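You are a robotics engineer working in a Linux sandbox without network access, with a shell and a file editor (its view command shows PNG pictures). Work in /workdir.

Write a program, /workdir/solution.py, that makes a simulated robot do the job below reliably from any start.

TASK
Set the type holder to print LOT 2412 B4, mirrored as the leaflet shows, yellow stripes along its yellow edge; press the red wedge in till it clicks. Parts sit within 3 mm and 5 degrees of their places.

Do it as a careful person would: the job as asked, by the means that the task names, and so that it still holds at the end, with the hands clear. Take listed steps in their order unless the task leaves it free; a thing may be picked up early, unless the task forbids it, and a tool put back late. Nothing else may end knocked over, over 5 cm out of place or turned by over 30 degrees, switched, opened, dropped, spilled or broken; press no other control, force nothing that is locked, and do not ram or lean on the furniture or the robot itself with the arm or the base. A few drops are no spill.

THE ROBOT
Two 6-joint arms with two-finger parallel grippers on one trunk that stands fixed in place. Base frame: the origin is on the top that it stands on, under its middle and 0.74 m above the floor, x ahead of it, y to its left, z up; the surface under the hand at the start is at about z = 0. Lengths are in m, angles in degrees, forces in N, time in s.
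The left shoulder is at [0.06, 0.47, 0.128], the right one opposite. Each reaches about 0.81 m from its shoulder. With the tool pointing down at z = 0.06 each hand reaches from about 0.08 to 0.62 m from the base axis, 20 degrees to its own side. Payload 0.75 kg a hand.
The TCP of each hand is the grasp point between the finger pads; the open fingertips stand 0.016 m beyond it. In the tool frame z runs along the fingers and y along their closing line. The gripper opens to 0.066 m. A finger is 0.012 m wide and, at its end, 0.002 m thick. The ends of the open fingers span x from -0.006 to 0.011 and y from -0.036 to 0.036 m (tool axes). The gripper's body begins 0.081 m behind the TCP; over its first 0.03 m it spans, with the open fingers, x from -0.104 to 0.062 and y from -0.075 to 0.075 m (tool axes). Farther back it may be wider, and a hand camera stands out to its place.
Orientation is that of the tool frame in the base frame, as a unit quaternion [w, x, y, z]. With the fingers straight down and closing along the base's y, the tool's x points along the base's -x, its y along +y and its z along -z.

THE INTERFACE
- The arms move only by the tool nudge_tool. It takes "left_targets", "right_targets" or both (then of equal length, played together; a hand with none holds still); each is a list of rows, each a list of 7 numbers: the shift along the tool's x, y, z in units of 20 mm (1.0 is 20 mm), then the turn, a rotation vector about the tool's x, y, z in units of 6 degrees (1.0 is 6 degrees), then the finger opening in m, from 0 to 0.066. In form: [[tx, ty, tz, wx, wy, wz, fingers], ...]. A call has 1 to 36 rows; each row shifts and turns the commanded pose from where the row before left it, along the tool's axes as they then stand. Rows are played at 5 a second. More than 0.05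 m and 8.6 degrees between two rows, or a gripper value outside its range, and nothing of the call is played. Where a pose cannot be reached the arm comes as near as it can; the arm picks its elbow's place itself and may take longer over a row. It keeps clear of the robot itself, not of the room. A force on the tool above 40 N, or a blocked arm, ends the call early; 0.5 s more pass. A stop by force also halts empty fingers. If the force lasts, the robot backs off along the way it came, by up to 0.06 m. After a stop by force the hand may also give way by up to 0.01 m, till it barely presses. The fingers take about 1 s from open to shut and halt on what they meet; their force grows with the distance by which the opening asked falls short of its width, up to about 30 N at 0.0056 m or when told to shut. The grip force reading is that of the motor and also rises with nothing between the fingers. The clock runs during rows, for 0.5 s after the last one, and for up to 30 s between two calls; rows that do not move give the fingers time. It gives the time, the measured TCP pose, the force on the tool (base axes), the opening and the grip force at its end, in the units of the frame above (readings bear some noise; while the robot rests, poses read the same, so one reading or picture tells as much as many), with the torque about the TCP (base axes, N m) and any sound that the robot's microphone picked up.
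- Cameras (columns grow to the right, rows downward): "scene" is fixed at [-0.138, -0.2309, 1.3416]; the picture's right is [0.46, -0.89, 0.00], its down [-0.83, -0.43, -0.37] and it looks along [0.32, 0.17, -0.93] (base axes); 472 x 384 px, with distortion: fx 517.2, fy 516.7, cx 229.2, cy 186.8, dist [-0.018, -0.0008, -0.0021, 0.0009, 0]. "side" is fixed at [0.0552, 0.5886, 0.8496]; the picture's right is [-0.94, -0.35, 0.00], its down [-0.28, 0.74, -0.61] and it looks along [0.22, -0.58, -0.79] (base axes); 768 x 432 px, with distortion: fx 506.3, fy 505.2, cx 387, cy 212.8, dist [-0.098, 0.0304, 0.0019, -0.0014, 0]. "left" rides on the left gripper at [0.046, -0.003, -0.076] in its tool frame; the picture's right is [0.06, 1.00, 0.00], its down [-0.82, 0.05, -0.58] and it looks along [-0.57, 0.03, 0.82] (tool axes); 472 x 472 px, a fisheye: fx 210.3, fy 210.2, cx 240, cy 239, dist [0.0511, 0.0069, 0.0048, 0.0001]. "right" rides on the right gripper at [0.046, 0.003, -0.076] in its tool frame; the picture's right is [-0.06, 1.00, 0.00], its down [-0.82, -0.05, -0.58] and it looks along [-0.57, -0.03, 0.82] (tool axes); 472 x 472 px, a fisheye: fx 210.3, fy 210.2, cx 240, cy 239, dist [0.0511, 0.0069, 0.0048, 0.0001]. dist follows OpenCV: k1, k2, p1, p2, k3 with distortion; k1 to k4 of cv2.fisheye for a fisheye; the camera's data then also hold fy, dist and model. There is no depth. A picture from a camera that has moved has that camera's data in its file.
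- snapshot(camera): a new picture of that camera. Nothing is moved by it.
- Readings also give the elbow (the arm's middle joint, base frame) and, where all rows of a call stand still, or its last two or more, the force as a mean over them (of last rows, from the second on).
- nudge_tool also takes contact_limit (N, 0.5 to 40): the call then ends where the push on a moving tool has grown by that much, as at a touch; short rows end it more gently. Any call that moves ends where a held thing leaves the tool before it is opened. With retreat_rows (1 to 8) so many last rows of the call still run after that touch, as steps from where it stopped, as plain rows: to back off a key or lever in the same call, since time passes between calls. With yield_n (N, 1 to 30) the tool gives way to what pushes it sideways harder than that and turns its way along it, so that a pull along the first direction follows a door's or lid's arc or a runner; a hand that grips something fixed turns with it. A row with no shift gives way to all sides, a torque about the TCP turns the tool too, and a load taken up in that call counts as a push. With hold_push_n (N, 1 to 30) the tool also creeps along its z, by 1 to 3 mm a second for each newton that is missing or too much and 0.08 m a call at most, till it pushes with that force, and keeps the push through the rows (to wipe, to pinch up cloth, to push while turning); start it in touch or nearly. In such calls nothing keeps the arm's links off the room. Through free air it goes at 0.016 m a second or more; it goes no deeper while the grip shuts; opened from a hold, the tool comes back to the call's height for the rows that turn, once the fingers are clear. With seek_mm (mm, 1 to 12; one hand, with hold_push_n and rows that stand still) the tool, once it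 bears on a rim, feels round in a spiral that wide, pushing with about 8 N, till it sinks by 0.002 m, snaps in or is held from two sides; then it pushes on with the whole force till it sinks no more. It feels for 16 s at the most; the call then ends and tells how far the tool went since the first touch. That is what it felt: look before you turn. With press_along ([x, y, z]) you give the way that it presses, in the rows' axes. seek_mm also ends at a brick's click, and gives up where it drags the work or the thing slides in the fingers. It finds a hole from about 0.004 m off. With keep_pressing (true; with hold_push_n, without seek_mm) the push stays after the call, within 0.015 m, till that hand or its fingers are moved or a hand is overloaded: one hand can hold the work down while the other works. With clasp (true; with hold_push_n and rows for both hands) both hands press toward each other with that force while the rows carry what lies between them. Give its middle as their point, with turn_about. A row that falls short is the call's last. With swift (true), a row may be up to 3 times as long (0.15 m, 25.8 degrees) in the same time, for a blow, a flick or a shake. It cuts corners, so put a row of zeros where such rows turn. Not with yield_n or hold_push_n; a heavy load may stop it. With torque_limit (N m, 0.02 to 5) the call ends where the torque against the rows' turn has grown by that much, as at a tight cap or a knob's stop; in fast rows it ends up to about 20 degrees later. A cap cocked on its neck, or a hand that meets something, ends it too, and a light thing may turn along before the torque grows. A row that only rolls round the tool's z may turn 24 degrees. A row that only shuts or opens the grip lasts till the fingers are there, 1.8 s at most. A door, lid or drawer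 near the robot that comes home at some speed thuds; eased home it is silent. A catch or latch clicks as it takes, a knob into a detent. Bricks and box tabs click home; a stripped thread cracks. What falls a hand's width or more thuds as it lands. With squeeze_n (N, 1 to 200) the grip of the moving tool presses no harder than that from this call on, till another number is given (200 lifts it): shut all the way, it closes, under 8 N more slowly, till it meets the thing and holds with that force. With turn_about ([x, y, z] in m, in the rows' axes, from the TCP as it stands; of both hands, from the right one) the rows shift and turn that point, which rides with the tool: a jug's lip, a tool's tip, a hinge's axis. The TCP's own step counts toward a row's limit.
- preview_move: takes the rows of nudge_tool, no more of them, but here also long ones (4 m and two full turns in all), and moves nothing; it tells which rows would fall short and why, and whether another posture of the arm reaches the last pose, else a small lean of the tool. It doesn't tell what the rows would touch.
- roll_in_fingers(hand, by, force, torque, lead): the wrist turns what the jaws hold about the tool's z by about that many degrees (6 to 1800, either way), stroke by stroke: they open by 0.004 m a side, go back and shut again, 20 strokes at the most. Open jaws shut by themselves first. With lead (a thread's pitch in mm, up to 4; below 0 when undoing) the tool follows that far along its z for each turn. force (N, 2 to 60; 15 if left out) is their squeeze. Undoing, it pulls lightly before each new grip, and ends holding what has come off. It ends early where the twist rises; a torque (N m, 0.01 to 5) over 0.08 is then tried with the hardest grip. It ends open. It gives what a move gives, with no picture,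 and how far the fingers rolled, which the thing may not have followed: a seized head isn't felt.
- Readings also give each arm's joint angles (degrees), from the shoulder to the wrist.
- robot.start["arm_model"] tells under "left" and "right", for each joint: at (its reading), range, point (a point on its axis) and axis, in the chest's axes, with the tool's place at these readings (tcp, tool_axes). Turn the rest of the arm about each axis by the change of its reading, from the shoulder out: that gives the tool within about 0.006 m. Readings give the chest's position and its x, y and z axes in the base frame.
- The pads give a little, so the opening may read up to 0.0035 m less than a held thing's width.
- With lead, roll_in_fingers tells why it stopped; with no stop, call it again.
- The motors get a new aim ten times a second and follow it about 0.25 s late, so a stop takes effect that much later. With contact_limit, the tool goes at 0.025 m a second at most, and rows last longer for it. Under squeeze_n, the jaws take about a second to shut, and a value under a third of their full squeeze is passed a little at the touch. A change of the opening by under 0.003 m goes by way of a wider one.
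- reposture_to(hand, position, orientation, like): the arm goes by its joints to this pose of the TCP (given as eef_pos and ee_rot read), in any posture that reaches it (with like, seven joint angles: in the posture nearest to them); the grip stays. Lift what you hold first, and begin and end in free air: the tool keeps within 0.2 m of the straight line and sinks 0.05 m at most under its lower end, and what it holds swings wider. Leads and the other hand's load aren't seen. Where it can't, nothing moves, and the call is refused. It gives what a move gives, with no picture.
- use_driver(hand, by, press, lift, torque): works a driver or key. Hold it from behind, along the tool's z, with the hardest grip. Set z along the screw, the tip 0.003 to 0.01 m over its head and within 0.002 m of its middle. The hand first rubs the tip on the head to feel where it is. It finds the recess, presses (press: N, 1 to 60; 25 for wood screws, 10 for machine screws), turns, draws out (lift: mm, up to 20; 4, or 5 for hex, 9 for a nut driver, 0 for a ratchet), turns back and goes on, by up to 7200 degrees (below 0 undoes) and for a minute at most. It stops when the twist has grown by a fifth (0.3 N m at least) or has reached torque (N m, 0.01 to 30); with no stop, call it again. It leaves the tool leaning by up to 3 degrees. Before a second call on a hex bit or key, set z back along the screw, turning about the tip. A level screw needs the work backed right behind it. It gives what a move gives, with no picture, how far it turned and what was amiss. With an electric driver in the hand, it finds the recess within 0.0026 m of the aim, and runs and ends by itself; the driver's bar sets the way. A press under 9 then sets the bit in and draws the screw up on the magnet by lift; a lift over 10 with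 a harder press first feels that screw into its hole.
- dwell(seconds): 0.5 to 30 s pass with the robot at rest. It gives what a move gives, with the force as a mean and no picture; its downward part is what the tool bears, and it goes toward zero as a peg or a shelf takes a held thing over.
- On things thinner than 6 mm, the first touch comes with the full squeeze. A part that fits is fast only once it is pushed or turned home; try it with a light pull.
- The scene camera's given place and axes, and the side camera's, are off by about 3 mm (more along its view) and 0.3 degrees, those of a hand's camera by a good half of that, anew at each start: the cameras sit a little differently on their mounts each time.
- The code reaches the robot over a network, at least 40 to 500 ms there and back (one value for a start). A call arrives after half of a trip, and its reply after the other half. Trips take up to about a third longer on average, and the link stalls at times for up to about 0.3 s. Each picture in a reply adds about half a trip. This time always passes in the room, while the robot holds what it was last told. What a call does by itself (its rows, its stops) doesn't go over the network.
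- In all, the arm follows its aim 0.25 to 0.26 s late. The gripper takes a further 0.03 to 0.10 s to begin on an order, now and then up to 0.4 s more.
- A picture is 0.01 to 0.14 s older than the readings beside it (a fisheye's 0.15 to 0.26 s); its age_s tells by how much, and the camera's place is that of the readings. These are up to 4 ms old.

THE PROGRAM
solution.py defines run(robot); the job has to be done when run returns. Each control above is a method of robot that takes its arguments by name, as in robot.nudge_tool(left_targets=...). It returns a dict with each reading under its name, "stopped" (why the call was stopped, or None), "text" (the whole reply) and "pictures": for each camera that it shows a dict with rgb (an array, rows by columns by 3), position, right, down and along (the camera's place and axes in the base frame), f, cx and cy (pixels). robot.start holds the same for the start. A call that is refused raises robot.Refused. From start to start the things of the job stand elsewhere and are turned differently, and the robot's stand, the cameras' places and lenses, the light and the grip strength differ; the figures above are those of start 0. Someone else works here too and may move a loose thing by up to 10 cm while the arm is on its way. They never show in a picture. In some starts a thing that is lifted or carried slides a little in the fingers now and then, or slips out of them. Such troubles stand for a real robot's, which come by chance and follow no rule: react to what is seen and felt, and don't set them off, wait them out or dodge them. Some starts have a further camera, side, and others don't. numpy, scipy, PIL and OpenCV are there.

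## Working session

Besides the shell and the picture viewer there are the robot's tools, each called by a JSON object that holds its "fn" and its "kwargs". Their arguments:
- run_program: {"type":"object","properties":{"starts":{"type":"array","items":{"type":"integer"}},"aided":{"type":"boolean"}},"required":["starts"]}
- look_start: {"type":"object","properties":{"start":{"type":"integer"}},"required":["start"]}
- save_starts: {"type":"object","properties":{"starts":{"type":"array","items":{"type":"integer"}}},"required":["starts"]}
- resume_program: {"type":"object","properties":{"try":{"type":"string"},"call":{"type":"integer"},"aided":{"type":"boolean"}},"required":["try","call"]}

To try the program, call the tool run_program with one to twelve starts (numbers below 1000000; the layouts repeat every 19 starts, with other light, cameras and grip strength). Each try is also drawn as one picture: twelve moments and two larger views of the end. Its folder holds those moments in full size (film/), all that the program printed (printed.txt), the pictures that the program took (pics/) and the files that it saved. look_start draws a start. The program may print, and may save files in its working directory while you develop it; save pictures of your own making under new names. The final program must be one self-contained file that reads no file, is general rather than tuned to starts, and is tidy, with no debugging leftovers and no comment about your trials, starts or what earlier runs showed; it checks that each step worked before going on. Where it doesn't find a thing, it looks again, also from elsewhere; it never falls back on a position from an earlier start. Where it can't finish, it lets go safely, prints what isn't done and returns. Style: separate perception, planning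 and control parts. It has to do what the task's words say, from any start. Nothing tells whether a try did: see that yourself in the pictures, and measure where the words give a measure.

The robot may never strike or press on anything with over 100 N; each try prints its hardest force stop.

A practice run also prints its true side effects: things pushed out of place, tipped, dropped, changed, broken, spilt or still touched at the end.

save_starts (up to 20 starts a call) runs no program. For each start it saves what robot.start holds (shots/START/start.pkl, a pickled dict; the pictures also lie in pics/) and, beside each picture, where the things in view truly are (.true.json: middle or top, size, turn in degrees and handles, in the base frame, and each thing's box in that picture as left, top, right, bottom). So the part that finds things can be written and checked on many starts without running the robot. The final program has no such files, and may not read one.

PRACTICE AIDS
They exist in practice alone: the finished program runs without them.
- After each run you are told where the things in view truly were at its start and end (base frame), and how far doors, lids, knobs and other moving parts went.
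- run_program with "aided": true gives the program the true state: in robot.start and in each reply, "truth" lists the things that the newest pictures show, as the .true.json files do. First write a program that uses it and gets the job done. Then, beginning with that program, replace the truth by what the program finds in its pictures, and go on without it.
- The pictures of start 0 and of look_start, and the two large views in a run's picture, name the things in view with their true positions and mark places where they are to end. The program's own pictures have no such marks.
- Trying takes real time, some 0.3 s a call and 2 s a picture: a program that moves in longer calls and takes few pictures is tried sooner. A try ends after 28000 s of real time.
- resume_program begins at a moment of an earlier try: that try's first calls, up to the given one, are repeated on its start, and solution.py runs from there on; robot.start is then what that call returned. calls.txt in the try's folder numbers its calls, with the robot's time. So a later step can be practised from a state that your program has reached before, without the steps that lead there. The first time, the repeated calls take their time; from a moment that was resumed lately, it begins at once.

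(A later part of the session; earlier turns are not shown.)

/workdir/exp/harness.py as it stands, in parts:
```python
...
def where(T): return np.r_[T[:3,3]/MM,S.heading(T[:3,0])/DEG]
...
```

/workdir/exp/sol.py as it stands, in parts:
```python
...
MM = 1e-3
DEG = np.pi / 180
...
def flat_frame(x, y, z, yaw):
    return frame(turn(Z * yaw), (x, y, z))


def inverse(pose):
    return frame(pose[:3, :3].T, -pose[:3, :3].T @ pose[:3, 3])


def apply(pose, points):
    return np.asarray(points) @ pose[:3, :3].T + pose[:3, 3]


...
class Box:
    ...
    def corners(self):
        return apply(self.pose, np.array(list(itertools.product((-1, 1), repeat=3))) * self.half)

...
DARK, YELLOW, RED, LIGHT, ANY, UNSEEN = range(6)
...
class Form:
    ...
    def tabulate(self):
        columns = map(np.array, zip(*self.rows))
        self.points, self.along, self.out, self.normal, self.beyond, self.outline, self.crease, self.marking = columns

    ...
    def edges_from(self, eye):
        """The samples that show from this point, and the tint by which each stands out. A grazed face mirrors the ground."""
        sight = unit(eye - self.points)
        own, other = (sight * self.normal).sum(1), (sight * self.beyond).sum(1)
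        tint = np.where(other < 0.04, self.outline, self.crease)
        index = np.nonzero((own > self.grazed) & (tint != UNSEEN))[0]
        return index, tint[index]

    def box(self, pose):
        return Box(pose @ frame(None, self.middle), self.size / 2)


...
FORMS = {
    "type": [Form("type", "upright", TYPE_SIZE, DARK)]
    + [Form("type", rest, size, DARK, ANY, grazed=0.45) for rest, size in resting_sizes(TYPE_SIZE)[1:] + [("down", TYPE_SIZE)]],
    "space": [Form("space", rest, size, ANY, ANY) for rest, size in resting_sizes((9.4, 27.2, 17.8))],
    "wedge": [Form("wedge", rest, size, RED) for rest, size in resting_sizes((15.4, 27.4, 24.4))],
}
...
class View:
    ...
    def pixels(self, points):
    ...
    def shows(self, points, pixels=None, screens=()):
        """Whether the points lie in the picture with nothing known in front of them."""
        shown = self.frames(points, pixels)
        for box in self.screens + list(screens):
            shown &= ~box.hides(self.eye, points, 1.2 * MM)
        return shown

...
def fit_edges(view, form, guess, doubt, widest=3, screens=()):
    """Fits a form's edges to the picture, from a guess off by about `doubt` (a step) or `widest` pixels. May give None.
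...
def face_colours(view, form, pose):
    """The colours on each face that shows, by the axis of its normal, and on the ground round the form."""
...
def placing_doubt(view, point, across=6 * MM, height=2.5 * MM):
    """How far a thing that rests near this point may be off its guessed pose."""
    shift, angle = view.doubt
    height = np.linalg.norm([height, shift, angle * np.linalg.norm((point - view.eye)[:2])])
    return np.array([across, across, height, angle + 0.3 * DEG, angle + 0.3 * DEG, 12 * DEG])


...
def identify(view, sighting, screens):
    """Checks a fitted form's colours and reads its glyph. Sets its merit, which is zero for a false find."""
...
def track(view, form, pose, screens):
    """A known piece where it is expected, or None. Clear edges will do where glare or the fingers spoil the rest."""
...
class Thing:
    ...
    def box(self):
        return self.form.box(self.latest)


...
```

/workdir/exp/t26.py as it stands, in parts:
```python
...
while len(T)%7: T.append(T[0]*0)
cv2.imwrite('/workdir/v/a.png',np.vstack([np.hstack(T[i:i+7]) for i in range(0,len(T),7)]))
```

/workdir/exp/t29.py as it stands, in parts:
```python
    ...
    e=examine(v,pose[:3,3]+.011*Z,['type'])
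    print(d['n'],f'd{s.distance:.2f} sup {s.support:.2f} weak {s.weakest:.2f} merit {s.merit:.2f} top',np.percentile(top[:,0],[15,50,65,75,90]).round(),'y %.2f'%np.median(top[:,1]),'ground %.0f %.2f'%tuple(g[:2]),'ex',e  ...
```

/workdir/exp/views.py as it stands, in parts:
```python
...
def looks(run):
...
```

```bash
cd /workdir; cat > exp/t31.py <<'EOF'
from views import *
from sol import *
from builtins import print
np.set_printoptions(precision=2,suppress=True,formatter=None)
out=[]
for d in looks('022_start102'):
    if d['n'] not in (77,80,83,86,88,90,92,94,95,98,100): continue
    v=d['view']
    th=[t for t in d['job'].world.pieces if t.label is None]
    pose=flat_frame(.3928,-.2722,.0002,-5*DEG); form=FORMS['type'][1]
    for nm,p in [('best',pose)]+[('map',t.latest) for t in th[:1]]:
      for reach in 3,8:
        s=fit_edges(v,form,p,placing_doubt(v,p[:3,3]),reach)
        if s is None: print(d['n'],None); continue
        identify(v,s,()); faces,g=face_colours(v,form,s.pose); g=np.percentile(g,65,0); top=faces.get(2)
        print(d['n'],nm,reach,f'd{s.distance:.2f} sup {s.support:.2f} weak {s.weakest:.2f} shown {s.shown:.2f} merit {s.merit:.2f} top',top is not None and (np.percentile(top[:,0],[15,50,90]).round(),np.median(top[:,1]).round(2)),'ground %.0f %.2f'%tuple(g[:2]),H.where(s.pose).round(1))
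    if d['n'] in (77,80,92,98):
        s=fit_edges(v,form,pose,placing_doubt(v,pose[:3,3]),3)
        idx,t=form.edges_from(apply(inverse(s.pose),v.eye)); px=v.pixels(apply(s.pose,form.points[idx])); c=px.mean(0).astype(int)
        im=cv2.resize(d['pic']['rgb'][c[1]-45:c[1]+45,c[0]-45:c[0]+45,::-1],None,fx=5,fy=5,interpolation=cv2.INTER_CUBIC)
        for p in px: cv2.circle(im,tuple(((p-c+45.5)*5).astype(int).tolist()),2,(0,255,0),-1)
        out.append(im)
cv2.imwrite('/workdir/v/a.png',np.hstack(out))
EOF
cd exp; python3 t31.py
```

```text
77 best 3 d0.12 sup 0.50 weak 0.00 shown 1.00 merit 0.00 top (array([125., 127., 129.]), np.float32(-0.04)) ground 209 0.11 [ 391.7 -272.7   -1.5   -5.5]
77 best 8 d0.12 sup 0.40 weak 0.05 shown 1.00 merit 0.00 top (array([125., 126., 129.]), np.float32(-0.04)) ground 209 0.11 [ 390.9 -272.6   -1.8   -5.6]
77 map 3 d0.12 sup 0.35 weak 0.00 shown 1.00 merit 0.00 top (array([125., 127., 129.]), np.float32(-0.04)) ground 207 0.11 [ 391.9 -272.6   -3.1   -5.5]
77 map 8 d0.12 sup 0.50 weak 0.00 shown 1.00 merit 0.00 top (array([125., 127., 129.]), np.float32(-0.04)) ground 208 0.11 [ 391.4 -272.7   -1.8   -5.6]
80 best 3 d0.12 sup 0.47 weak 0.00 shown 1.00 merit 0.00 top (array([119., 121., 123.]), np.float32(-0.04)) ground 200 0.11 [ 391.7 -272.7   -1.7   -5.1]
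80 best 8 d0.12 sup 0.46 weak 0.00 shown 1.00 merit 0.00 top (array([119., 121., 123.]), np.float32(-0.04)) ground 200 0.11 [ 391.6 -272.8   -1.6   -5.1]
83 best 3 d0.12 sup 0.48 weak 0.00 shown 1.00 merit 0.00 top (array([116., 118., 120.]), np.float32(-0.04)) ground 193 0.11 [ 391.7 -272.3   -1.6   -5.2]
83 best 8 d0.12 sup 0.48 weak 0.00 shown 1.00 merit 0.00 top (array([116., 118., 120.]), np.float32(-0.04)) ground 193 0.11 [ 391.7 -272.3   -1.5   -5.1]
86 best 3 d0.12 sup 0.47 weak 0.00 shown 1.00 merit 0.00 top (array([119., 120., 123.]), np.float32(-0.04)) ground 199 0.11 [ 391.7 -272.7   -1.3   -5.2]
86 best 8 d0.12 sup 0.47 weak 0.00 shown 1.00 merit 0.00 top (array([119., 120., 123.]), np.float32(-0.04)) ground 200 0.10 [ 391.6 -272.7   -1.3   -5.1]
88 best 3 d0.13 sup 0.69 weak 0.42 shown 1.00 merit 0.69 top (array([55., 57., 59.]), np.float32(-0.01)) ground 143 0.13 [ 392.6 -272.4   -1.5   -5.6]
88 best 8 d0.13 sup 0.69 weak 0.40 shown 1.00 merit 0.69 top (array([55., 57., 59.]), np.float32(-0.01)) ground 143 0.13 [ 392.5 -272.4   -1.4   -5.7]
90 best 3 d0.12 sup 0.48 weak 0.00 shown 1.00 merit 0.00 top (array([123., 124., 127.]), np.float32(-0.04)) ground 204 0.11 [ 391.8 -272.2   -1.7   -5.1]
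90 best 8 d0.12 sup 0.46 weak 0.00 shown 1.00 merit 0.00 top (array([123., 124., 127.]), np.float32(-0.04)) ground 204 0.11 [ 391.8 -272.3   -1.7   -5. ]
92 best 3 d0.12 sup 0.48 weak 0.00 shown 1.00 merit 0.00 top (array([124., 126., 129.]), np.float32(-0.04)) ground 210 0.11 [ 392.1 -272.4   -1.4   -5.7]
92 best 8 d0.12 sup 0.48 weak 0.00 shown 1.00 merit 0.00 top (array([124., 126., 129.]), np.float32(-0.04)) ground 210 0.11 [ 392.2 -272.4   -1.3   -5.5]
94 best 3 d0.13 sup 0.70 weak 0.42 shown 1.00 merit 0.70 top (array([65., 66., 69.]), np.float32(-0.02)) ground 162 0.13 [ 392.9 -272.2   -1.5   -5.4]
94 best 8 d0.13 sup 0.69 weak 0.41 shown 1.00 merit 0.69 top (array([65., 66., 69.]), np.float32(-0.02)) ground 162 0.13 [ 392.8 -272.2   -1.5   -5.4]
95 best 3 d0.12 sup 0.34 weak 0.05 shown 1.00 merit 0.00 top (array([ 76., 124., 128.]), np.float32(-0.03)) ground 203 0.11 [ 391.4 -273.5    0.9    1.5]
95 best 8 d0.12 sup 0.38 weak 0.04 shown 1.00 merit 0.00 top (array([124., 126., 129.]), np.float32(-0.04)) ground 209 0.11 [ 390.7 -272.5   -3.1   -5.4]
95 map 3 d0.12 sup 0.47 weak 0.00 shown 1.00 merit 0.00 top (array([124., 127., 129.]), np.float32(-0.04)) ground 209 0.11 [ 391.4 -272.6   -2.9   -5.5]
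95 map 8 d0.12 sup 0.45 weak 0.00 shown 1.00 merit 0.00 top (array([124., 126., 129.]), np.float32(-0.04)) ground 209 0.11 [ 391.2 -272.6   -2.9   -5. ]
98 best 3 d0.13 sup 0.49 weak 0.00 shown 1.00 merit 0.00 top (array([121., 123., 124.]), np.float32(-0.04)) ground 199 0.11 [ 391.4 -272.4   -1.3   -5.2]
98 best 8 d0.13 sup 0.50 weak 0.00 shown 1.00 merit 0.00 top (array([121., 123., 124.]), np.float32(-0.04)) ground 199 0.11 [ 391.4 -272.4   -1.3   -5. ]
100 best 3 d0.14 sup 0.70 weak 0.51 shown 1.00 merit 0.70 top (array([129., 133., 142.]), np.float32(-0.03)) ground 203 0.10 [ 392.8 -272.5    1.    -5.1]
100 best 8 d0.14 sup 0.70 weak 0.51 shown 1.00 merit 0.70 top (array([129., 133., 142.]), np.float32(-0.03)) ground 203 0.10 [ 392.8 -272.5    0.9   -5.1]
```

View /workdir/v/a.png

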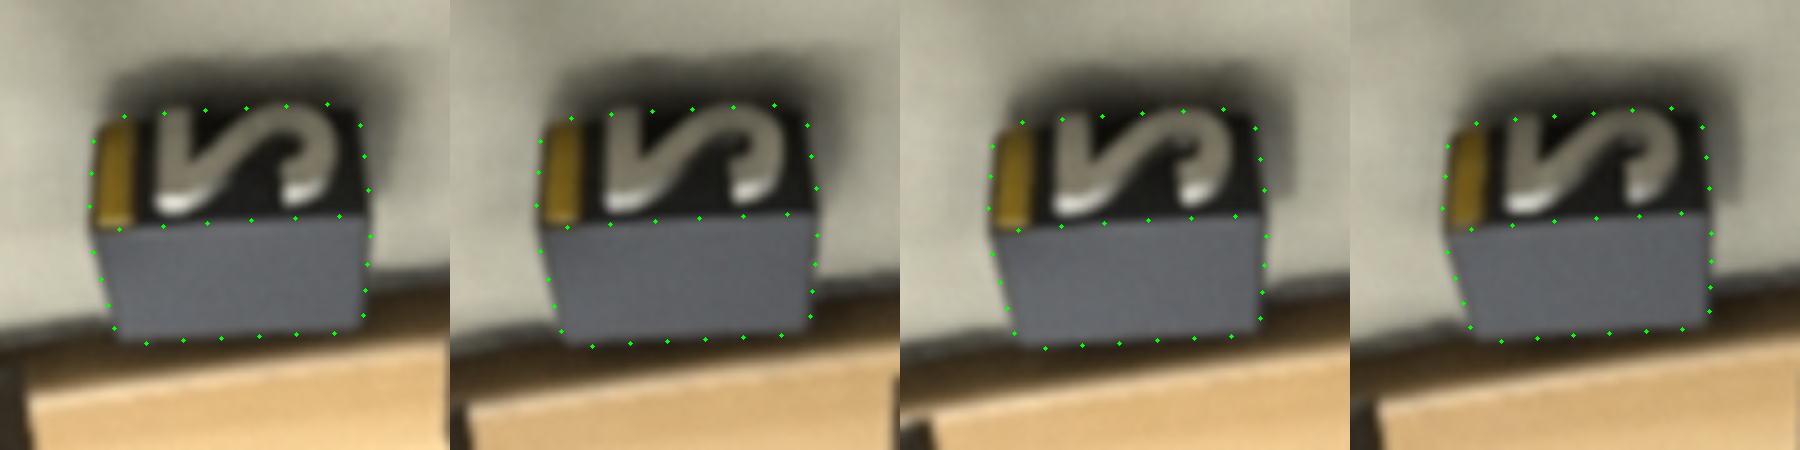

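```bash
cd /workdir; cat src/h_plan.py
```

```text
# ---------------------------------------------------------------- planning

DOWN = np.diag([-1.0, 1.0, -1.0])
TRAVEL = 0.085
SIDE_GAP = 4 * MM
ENTERED = RIM - 2.3 * MM
SPARES = 14 * MM, 8 * MM
TIP_HEIGHTS = {"type": 11 * MM, "space": 10 * MM, "wedge": 14 * MM}
TABLE_TOP = span((-300, -900, -100), (900, 900, 0))
HAND_BODY = [span((-108, -79, -115), (66, 79, -77)), span((-139, -39, -165), (-60, 39, -107)),
             span((-58, -58, -240), (58, 58, -111)), span((22, -24, -100), (74, 24, -66))]
FINGER = [((-1.5, 0, 12), (9, 4, 15.5)), ((-3.5, 0, 7), (10, 6.5, 12)), ((-7, 0, -2), (11, 10.5, 7)),
          ((-13, 0, -18), (13, 18, -2)), ((-21, 0, -40), (16, 28, -18)), ((-32, 0, -81), (22, 43, -40))]
FLANKS = np.vstack([np.linspace((-1, 0, 15.5), (-10.5, 0, -2), 18), np.linspace((8.5, 0, 15.5), (11.5, 0, -2), 18)]) * MM


def hand_boxes(opening):
    aside = Y * opening / 2 / MM
    sides = (1, -1, 1), (1, 1, 1)
    return HAND_BODY + [span((low + aside) * side, (high + aside) * side) for low, high in FINGER for side in sides]


def raised(pose):
    return moved(pose, Z * max(TRAVEL - pose[2, 3], 0))


@dataclass
class Grip:
    """The tool's pose in a piece's frame, the finger opening before it shuts, and how awkward it is.

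    With a `swing` the fingers come at the piece askew, and turn it square as they shut.
    """
    tool: np.ndarray
    width: float
    opening: float
    cost: float
    swing: float = 0.0

    def on(self, pose):
        return pose @ flat_frame(0, 0, 0, self.swing) @ self.tool


def grip_on(form, yaw, pitch, aside=0.0, spare=SPARES[0], swing=0.0):
    """A grip from above, closing along the form's y at yaw 0. A positive pitch leans the hand along the turned x."""
    tips = TIP_HEIGHTS[form.kind] if form.rest == "upright" else max(3.5 * MM, form.size[2] / 2 - 4 * MM)
    pad = aside + Z * (tips + 3.5 * MM * np.cos(pitch) + 5 * MM * abs(np.sin(pitch)))
    rotation = turn(Z * yaw) @ turn(Y * pitch) @ DOWN
    width, askew = (np.abs(turn(Z * angle) @ rotation[:, 1]) @ form.size + 0.4 * MM for angle in (0, swing))
    cost = abs(pitch) / (12 * DEG) + (spare < 12 * MM) + abs(swing) / (10 * DEG)
    squares = abs(swing) < np.arccos(width / np.linalg.norm(form.size[:2] + 0.4 * MM)) - 12 * DEG
    return Grip(frame(rotation, pad - rotation @ PAD), width, askew + spare, cost if squares else np.inf, swing)


def channel_grips(form):
    """Grips across the channel, set back from the face that the piece turns to the row so as to keep off its neighbour."""
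    for yaw, pitch in itertools.product((0, np.pi), np.radians([0, -12, 12, -24, 24])):
        x, _, z = apply(grip_on(form, yaw, pitch).tool, FLANKS).T
        overhang = x[z < 22 * MM].max() - form.size[0] / 2
        back = np.clip(overhang + 1 * MM, 0, form.size[0] / 4)
        grip = grip_on(form, yaw, pitch, -back * X)
        yield replace(grip, cost=grip.cost + max(overhang - back, 0) / (2 * MM) + 0.7 * (yaw == 0))


@dataclass
class Transfer:
    """One pick and place. `goal` is the piece's pose on the table, or with `slotted` its turn in the holder."""
    model: Kinematics
    thing: Thing
    grip: Grip
    goal: np.ndarray
    slotted: bool
    cost: float


def cheapest(options, cost=lambda option: option.cost):
    best = min(options, key=cost, default=None)
    return best if best is not None and cost(best) < np.inf else None


class Planner:
    """Chooses grips, places, viewpoints and routes that keep the arm clear of everything known."""

    def __init__(self, world, permits):
        """`permits` holds for each arm's model a test of whether the robot would follow a list of joint angles."""
        self.world, self.models, self.permits, self.failures = world, list(permits), permits, []

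    def obstacles(self, without=None, holder=True):
        rims = [Box(tray.pose @ frame(None, sign * axis * (tray.half - 3 * MM)), np.where(axis, 4 * MM, tray.half))
                for tray in self.world.trays for axis in (X, Y) for sign in (-1, 1)]
        pieces = [thing.box for thing in self.world.pieces if thing is not without]
        fixtures = [Box(box.pose, box.half + 4 * MM) for box in self.world.fixtures()]
        return [TABLE_TOP] + fixtures + rims + pieces + (self.world.holder_boxes() if holder else [])

    @staticmethod
    def clearance(model, joints, boxes, obstacles):
        """The least gap between the obstacles and the forearm or the boxes that ride on the tool."""
        pose = model.pose(joints)
        elbow, wrist = model.elbow(joints), apply(pose, -model.HAND * Z)
        along = unit(wrist - elbow)
        level = unit(np.cross(Z, along))
        axes = np.array([along, level, np.cross(along, level)]).T
        forearm = Box(frame(axes, (elbow + wrist) / 2), np.array([0.15, 0.04, 0.04]))
        return gaps([box.placed(pose) for box in boxes] + [forearm], obstacles).min()

    def misgiving(self, model, *postures):
        """The cost of postures near which this arm has failed before."""
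        return 4 * sum(failed is model and np.abs(postures - joints).max(1).min() < 8 * DEG for failed, joints in self.failures)

    @staticmethod
    def tucked(model, joints):
        """The arm drawn in over the table, with its first and last joints left as they are."""
        drawn_in = model.joints_for(frame(DOWN, model.shoulder * (1, 1, 0) + (0.29, 0, 0.12)))
        return np.r_[joints[0], drawn_in[1:5], joints[5]]

    def stance(self, model, pose, opening, obstacles):
        """The cost of going straight down to a tool pose; infinite where that cannot be done."""
        high = model.joints_for(raised(pose))
        low = None if high is None else model.joints_for(pose)
        if low is None or np.abs(high - low).max() > 35 * DEG:
            return np.inf
        boxes = hand_boxes(opening)
        gap = self.clearance(model, low, boxes, obstacles)
        if gap < 1 * MM:
            return np.inf
        if pose[0, 3] < 0.3 and self.clearance(model, low, boxes, POLE + ARM_FEET) < 0.028:
            if not self.permits[model]([self.tucked(model, high), high, low + 0.06 * (low - high)]):
                return np.inf
        intrusion = max(0, -self.clearance(model, low, boxes, CORNERS)) if pose[0, 3] > 0.4 else 0
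        stretch = np.linalg.norm(apply(raised(pose), -model.HAND * Z) - model.shoulder)
        tight = max(0, 6 - gap / MM) / 2 + intrusion / (4 * MM)
        return tight + max(0, stretch - 0.575) / 0.012 + 2 * (abs(low[5]) > 163 * DEG) + self.misgiving(model, low, high)

    def slot_pose(self, x, y=0.0, z=FLOOR):
        return self.world.holder.latest @ frame(None, (x, y, z))

    def slot_grips(self, form):
        """The ways of holding a piece in which an arm can set it into the next slot: (cost, model, grip, turn)."""
        obstacles, options = self.obstacles(holder=False), []
        poses = [self.slot_pose(self.world.entry(gap)) for gap in (0, SIDE_GAP)]
        for model, grip in itertools.product(self.models, channel_grips(form)):
            cost = max(self.stance(model, pose @ grip.tool, grip.opening, obstacles) for pose in poses)
            for turned in (IDENTITY, HALF_TURN)[:2 - form.directed] if cost < np.inf else ():
                options.append((cost + grip.cost, model, replace(grip, tool=turned @ grip.tool), turned))
        return sorted(options, key=lambda option: option[0])

    def stray_grip(self, x, opening):
        """The best arm and grip with which to reach for something at this place in the channel, or None."""
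        obstacles, pose = self.obstacles(holder=False), self.slot_pose(x)
        return cheapest(itertools.product(self.models, channel_grips(FORMS["type"][0])),
                        lambda way: way[1].cost + self.stance(way[0], way[1].on(pose), opening, obstacles))

    def direct(self, thing, pose, slot_grips):
        """The best way to take an upright piece from a pose straight to its slot, or None."""
        obstacles, best = self.obstacles(thing), None
        for cost, model, grip, turned in slot_grips:
            for narrowing in (0, 6 * MM) if best is None or cost < best.cost else ():
                total = cost + narrowing / (4 * MM) + self.stance(model, pose @ grip.tool, grip.opening - narrowing, obstacles)
                if total < (np.inf if best is None else best.cost):
                    best = Transfer(model, thing, replace(grip, opening=grip.opening - narrowing), turned, True, total)
        return best

    def picks(self, thing, pose, grips):
        """Those of the grips in which an arm can pick a piece up, best first: (cost, model, grip)."""
        obstacles = self.obstacles(thing)
        options = [(grip.cost + self.stance(model, grip.on(pose), grip.opening, obstacles), model, grip)
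                   for model in self.models for grip in grips if grip.cost < np.inf]
        return sorted((option for option in options if option[0] < np.inf), key=lambda option: option[0])

    def any_picks(self, thing):
        """The picks from all four sides; in a tight corner also those that come askew and take the piece by its near part."""
        form, yaws = thing.form, np.arange(4) * np.pi / 2
        square = itertools.product(yaws, np.radians([0, -12, 12, -24, 24, -34, 34, 44]), SPARES)
        picks = self.picks(thing, thing.latest, [grip_on(form, yaw, pitch, 0, spare) for yaw, pitch, spare in square])
        if not picks or picks[0][0] > 7:
            askew = itertools.product(yaws, np.radians([0, 20, 34, 44, 54]), np.radians([-45, -30, -15, 0, 15, 30, 45]))
            grips = [grip_on(form, yaw, pitch, 0.2 * form.size * turn(Z * yaw)[:, 0], 9 * MM, swing)
                     for yaw, pitch, swing in askew]
            picks = sorted(picks + self.picks(thing, thing.latest, grips), key=lambda option: option[0])
        return picks

    def free_spots(self, thing, near):
        """Places on the bare table with room round them, the nearest to a point first."""
        spots = np.array([(x, y, 0) for x in np.arange(0.1, 0.46, 0.02) for y in np.arange(-0.4, 0.41, 0.02)])
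        x, y, _ = spots.T
        spots = spots[(np.hypot(x, y) > 0.15) & (np.hypot(x - 0.06, np.abs(y) - 0.47) > 0.2)]
        discs = [Box(frame(None, spot + 0.015 * Z), np.array([0.02, 0.02, 0.005])) for spot in spots]
        room = gaps(discs, self.obstacles(thing)[1:] + [Box(tray.pose, tray.half + 0.02 * Z) for tray in self.world.trays]).min(1)
        cost = np.linalg.norm((spots - near)[:, :2], axis=1) + 4 * np.maximum(0.035 - room, 0)
        cost += 0.15 * np.array([self.world.unseen[ground_distance(spot) < 0.03].any() for spot in spots])
        chosen = []
        for index in np.argsort(cost):
            if room[index] > 0.012 and all(np.linalg.norm(spots[index] - spot) > 0.035 for spot in chosen):
                chosen.append(spots[index])
        return chosen[:40]

    def set_down(self, thing, picks, near, sequel, tilt=IDENTITY):
        """The best way to put a piece on the table, tilted so, where the cost `sequel(pose)` of what follows is finite."""
        obstacles, best = self.obstacles(thing), None
        tilt = moved(tilt, -apply(tilt, thing.form.middle) * (1, 1, 0))
        tilt = moved(tilt, -Z * thing.form.box(tilt).corners()[:, 2].min())
        for rank, spot in enumerate(self.free_spots(thing, near) if picks else ()):
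            if best is not None and (rank > 5 or best.cost < picks[0][0] + 0.3 * rank + 1):
                break
            for yaw in np.arange(12) * 30 * DEG:
                pose = flat_frame(*spot, yaw)
                way = cheapest(Transfer(model, thing, grip, pose @ tilt, False,
                                        cost + self.stance(model, pose @ tilt @ grip.tool, grip.opening, obstacles))
                               for cost, model, grip in picks[:3])
                if way is not None and (best is None or way.cost + 0.3 * rank < best.cost):
                    way.cost += 0.3 * rank + sequel(pose)
                    best = cheapest(filter(None, [best, way]))
        return best

    def rolls(self, thing, pose):
        """The picks from which a lying piece can be tipped onto its next face, with the hand leaning to its top."""
        ways = itertools.product((0, np.pi), np.radians([45, 34]), SPARES)
        return self.picks(thing, pose, [grip_on(thing.form, yaw, pitch * np.cos(yaw), 0, spare) for yaw, pitch, spare in ways])

    def next_transfer(self, thing):
        """The next pick and place that brings a piece nearer to its slot, or None."""
        form, pose = thing.form, thing.latest
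        slot_grips = self.slot_grips(FORMS[form.kind][0])
        if not slot_grips:
            return None
        middle = np.array([0.27, 0.08 * np.sign(slot_grips[0][1].shoulder[1]), 0])

        def slot_cost(spot):
            transfer = self.direct(thing, spot, slot_grips[:6])
            return np.inf if transfer is None else transfer.cost

        def roll_cost(spot):
            return min((cost for cost, _, _ in self.rolls(thing, spot)), default=np.inf)

        if form.rest == "upright":
            options, sequel = [self.direct(thing, pose, slot_grips)], slot_cost
        else:
            options, sequel = [], roll_cost
            for cost, model, grip in self.rolls(thing, pose):
                for angle in (79, 68) if not any(options) else ():
                    near = (pose[:3, 3] + model.shoulder * (1, 1, 0) + 0.35 * unit(middle - model.shoulder * (1, 1, 0))) / 2
                    pick = cost + (79 - angle) / 5, model, grip
                    options.append(self.set_down(thing, [pick], near, lambda spot: 0, frame(turn(-Y * angle * DEG))))
        best = cheapest(filter(None, options))
        if best is None or best.cost > (4.5 if form.rest == "upright" else 9):
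            relay = self.set_down(thing, self.any_picks(thing), middle, sequel)
            if relay is not None and (best is None or relay.cost + 2.5 < best.cost):
                return relay
        return best

    def viewpoint(self, models, point, aim, appeal=lambda camera: 0, boxes=hand_boxes(0.066)):
        """The model and joints that put a point at `aim` in the tool frame, from a side not yet looked from; or None."""
        obstacles, options = self.obstacles() + CORNERS, []
        for model, yaw, lean in itertools.product(models, np.arange(12) * 30 * DEG, np.radians([0, 14, 28])):
            rotation = turn(unit(np.cross(point - model.shoulder, Z)) * lean) @ turn(Z * yaw) @ DOWN
            pose = frame(rotation, point - rotation @ aim)
            joints = model.joints_for(pose) if pose[2, 3] > TRAVEL - 0.01 else None
            if joints is not None:
                camera = pose @ model.mount
                steps = np.array([difference(view.pose, camera) for view in self.world.views] + [np.ones(6)])
                familiar = np.exp(-((steps / np.repeat([0.08, 50 * DEG], 3)) ** 2).sum(1)).sum()
                cost = 2 * familiar + lean + 0.25 * abs(joints[5]) + self.misgiving(model, joints) - appeal(camera)
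                options.append((cost, model, joints))
        for _, model, joints in sorted(options, key=lambda option: option[0]):
            if self.clearance(model, joints, boxes, obstacles) > 0.02:
                return model, joints
        return None

    def search_view(self, model, wanted):
        """Joints from which most of the wanted ground (weights) shows, and the point aimed at. The joints may be None."""
        weights = np.exp(-((GROUND[:, None] - GROUND[wanted > 0]) ** 2).sum(-1) / 0.12 ** 2) @ wanted[wanted > 0]
        point = GROUND[np.argmax(weights * (wanted > 0))]

        def coverage(camera):
            x, y, z = apply(model.mount @ inverse(camera), GROUND).T - model.mount[:3, 3:]
            return 3 * wanted[(np.abs(x) < 0.4 * z) & (np.abs(y) < 0.75 * z)].sum() / weights.max()

        choice = self.viewpoint([model], point, np.array([0.046, 0, 0.15]), coverage)
        return choice and choice[1], point

    def parking(self, model):
        return model.joints_for(frame(DOWN, model.shoulder * (1, 1, 0) + (0.27, 0, 0.17)))

    def route(self, model, start, goal, boxes):
        """Joint angles to pass through on the way to a goal, or None. A detour backs away, swings over and comes in."""
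        obstacles = self.obstacles() + CORNERS
        least = min(self.clearance(model, joints, boxes, obstacles) for joints in (start, goal)) - 2 * MM

        def free(a, b):
            shares = sorted(np.linspace(0, 1, int(np.abs(b - a).max() / (4 * DEG)) + 2), key=lambda share: abs(share - 0.5))
            return all(self.clearance(model, a + (b - a) * share, boxes, obstacles) >= min(margin, least) for share in shares)

        def exits(joints):
            shifts = [turn(Z * angle) @ (reach, 0, 0.02) for angle in np.arange(6) * 60 * DEG for reach in (0.07, 0.14)]
            stops = [self.tucked(model, joints)] + [model.joints_for(moved(model.pose(joints), shift)) for shift in shifts]
            return [joints] + [stop for stop in stops if stop is not None and abs(stop[5] - joints[5]) < 1 and free(joints, stop)]

        for margin in 12 * MM, 6 * MM:
            if free(start, goal):
                return [goal]
            ways = [np.array([start, first, last, goal]) for first, last in itertools.product(exits(start), exits(goal))]
            for way in sorted(ways, key=lambda way: np.abs(np.diff(way[:, :3], axis=0)).sum()):
                if free(way[1], way[2]):
                    return [stop for before, stop in zip(way, way[1:]) if (stop != before).any()]
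        return None
```

```bash
cd /workdir; cat exp/ed.py; cat > exp/t32.py <<'EOF'
# collects close looks of pieces with truth: (view, form, expected pose, label, truth) for track tests
from views import *
from sol import *
from builtins import print
np.set_printoptions(precision=2,suppress=True,formatter=None)
def anyform(form):
    f=copy.copy(form); f.rows=[r if r[7] else r[:5]+(ANY,)+r[6:] for r in form.rows]; f.tabulate(); return f
for run in sys.argv[1:]:
  for d in looks(run):
    v=d['view']
    if d['job'] is None or v.load is not None: continue
    for t in d['job'].world.pieces:
        p=t.latest
        if t.form.kind!='type' or t.form.rest=='upright' or np.linalg.norm(p[:3,3]-v.eye)>.17 or v.shows(t.box.corners()).mean()<.6: continue
        tr=min(d['truth'],key=lambda x:np.linalg.norm(np.array(x['centre'])-p[:3,3]))
        s=track(v,t.form,p,[]); msg=f"{d['name']} {t.form.rest} tr {np.linalg.norm((np.array(tr['centre'])-p[:3,3])[:2])/MM:.0f} tilt {tr['tilt']} "
        msg+='track '+(f'{s.merit:.2f} {H.where(s.pose).round(1)}' if s else 'NONE')
        for reach in 3,7:
            s=fit_edges(v,anyform(t.form),p,placing_doubt(v,p[:3,3]),reach)
            if s: identify(v,s,()); msg+=f' | any{reach} sup {s.support:.2f} weak {s.weakest:.2f} m {s.merit:.2f} {H.where(s.pose).round(1)}'
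        print(msg)
EOF
cd exp; python3 t32.py 022_start102 022_start100 021_start89 021_start90 021_start81 021_start83 2>&1 | cut -c4-220
```

```text
def sub(path, old, new, count=1):
    path='/workdir/src/'+path; s=open(path).read()
    assert s.count(old)>=1, (path, old[:60], 'missing')
    assert s.count(old)==count, (path, old[:60], s.count(old))
    open(path,'w').write(s.replace(old,new))
def between(path, first, last, new):
    """replace from `first` up to (not including) `last`"""
    path='/workdir/src/'+path; s=open(path).read()
    assert s.count(first)==1,(path,first,s.count(first))
    i=s.index(first); j=len(s) if last is None else s.index(last,i+len(first))
    open(path,'w').write(s[:i]+new+s[j:])
_start102:25 side tr 6 tilt 90 track 0.65 [ 392.7 -272.3   -0.6   -5.4] | any3 sup 0.65 weak 0.43 m 0.65 [ 392.4 -272.4   -0.4   -5.1] | any7 sup 0.65 weak 0.44 m 0.65 [ 392.5 -272.4   -0.5   -5.2]
_start102:77 side tr 6 tilt 90 track NONE | any3 sup 0.59 weak 0.25 m 0.59 [ 391.1 -272.6   -2.6   -5.7] | any7 sup 0.77 weak 0.66 m 0.77 [ 392.2 -272.7   -1.5   -5.8]
_start102:95 side tr 7 tilt 90 track NONE | any3 sup 0.74 weak 0.63 m 0.74 [ 391.9 -272.6   -2.8   -5.9] | any7 sup 0.74 weak 0.64 m 0.74 [ 391.9 -272.6   -2.8   -6. ]
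_start100:36 side tr 8 tilt 90 track 0.70 [ 208.4  313.4    0.2 -152.5] | any3 sup 0.72 weak 0.44 m 0.72 [ 211.3  315.6   -2.7 -153.1] | any7 sup 0.72 weak 0.47 m 0.72 [ 211.2  315.4   -2.6 -153.4]
_start100:37 side tr 64 tilt 90 track NONE | any3 sup 0.09 weak 0.06 m 0.00 [ 208.6  315.7   -1.5 -149.2] | any7 sup 0.10 weak 0.08 m 0.00 [ 203.1  316.3    1.9 -137. ]
_start89:24 side tr 2 tilt 90 track 0.65 [ 443.9 -232.7   -1.5    3.8] | any3 sup 0.67 weak 0.21 m 0.67 [ 443.8 -232.6   -2.     3.9] | any7 sup 0.67 weak 0.52 m 0.67 [ 444.3 -232.9    0.     3.1]
_start89:25 side tr 2 tilt 90 track 0.65 [ 443.8 -233.2   -1.6    4.3] | any3 sup 0.70 weak 0.22 m 0.70 [ 443.5 -233.    -2.7    4.1] | any7 sup 0.68 weak 0.33 m 0.68 [ 444.2 -233.3   -0.7    4.2]
_start89:38 side tr 2 tilt 90 track 0.68 [360.8   4.    1.   89.5] | any3 sup 0.48 weak 0.06 m 0.00 [360.7  -0.6  -0.7  91.2] | any7 sup 0.64 weak 0.43 m 0.64 [360.7   2.3  -0.4  90.7]
_start89:39 side tr 2 tilt 90 track 0.59 [360.7   1.9   4.9  88.8] | any3 sup 0.47 weak 0.21 m 0.00 [361.3   2.1   3.   93.8] | any7 sup 0.52 weak 0.44 m 0.00 [362.1   1.1   3.1 103.2]
_start89:40 side tr 2 tilt 90 track 0.64 [360.8   2.4  -0.4  89.4] | any3 sup 0.42 weak 0.18 m 0.00 [360.6   0.3   0.8  90.7] | any7 sup 0.68 weak 0.61 m 0.68 [360.8   1.7  -0.7  89.5]
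_start89:41 side tr 2 tilt 90 track 0.62 [360.9   2.5  -0.3  90.2] | any3 sup 0.52 weak 0.34 m 0.00 [361.3   2.    2.9  93.3] | any7 sup 0.74 weak 0.68 m 0.74 [360.8   1.5  -0.7  89.9]
_start89:42 side tr 2 tilt 90 track 0.67 [361.1   1.6  -0.2  89.6] | any3 sup 0.73 weak 0.53 m 0.73 [361.1   1.1  -0.3  89.6] | any7 sup 0.73 weak 0.53 m 0.73 [361.1   1.1  -0.4  89.7]
_start89:43 side tr 2 tilt 90 track 0.63 [360.9   2.3  -2.   87.5] | any3 sup 0.69 weak 0.50 m 0.69 [360.5  -0.2  -0.9  88.3] | any7 sup 0.70 weak 0.50 m 0.70 [360.5  -0.2  -0.9  88.3]
_start90:31 side tr 6 tilt 90 track 0.78 [420.  156.1   1.  171.3] | any3 sup 0.78 weak 0.65 m 0.78 [420.  156.1   1.  171.3] | any7 sup 0.78 weak 0.65 m 0.78 [420.  156.1   1.  171.3]
_start90:32 side tr 6 tilt 90 track 0.70 [419.9 155.9   0.6  -9.2] | any3 sup 0.71 weak 0.48 m 0.71 [419.8 155.9   0.5  -9.1] | any7 sup 0.71 weak 0.50 m 0.71 [419.8 155.9   0.5  -9.2]
_start90:36 side tr 60 tilt 90 track NONE | any3 sup 0.02 weak 0.00 m 0.00 [220.2 -62.5   2.8  29.4] | any7 sup 0.03 weak 0.00 m 0.00 [221.2 -62.5   3.4  31.8]
_start81:35 side tr 7 tilt 90 track 0.79 [ 207.5  313.2    2.5 -152.4] | any3 sup 0.79 weak 0.69 m 0.79 [ 207.5  313.2    2.4 -152.4] | any7 sup 0.79 weak 0.69 m 0.79 [ 207.5  313.2    2.4 -152.4]
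_start81:36 side tr 7 tilt 90 track 0.79 [ 207.5  313.3    1.8 -152.9] | any3 sup 0.79 weak 0.65 m 0.79 [ 207.5  313.3    1.7 -152.9] | any7 sup 0.79 weak 0.66 m 0.79 [ 207.5  313.3    1.7 -152.9]
_start83:25 side tr 7 tilt 90 track 0.70 [ 390.8 -272.9    0.4   -5.3] | any3 sup 0.68 weak 0.52 m 0.68 [ 390.9 -272.9    0.4   -5.4] | any7 sup 0.70 weak 0.52 m 0.70 [ 390.9 -272.9    0.4   -5.4]
_start83:76 side tr 7 tilt 90 track 0.56 [ 390.5 -272.2   -2.    -5.5] | any3 sup 0.78 weak 0.70 m 0.78 [ 393.  -272.4   -0.8   -6.6] | any7 sup 0.79 weak 0.70 m 0.79 [ 393.  -272.4   -0.8   -6.9]
```

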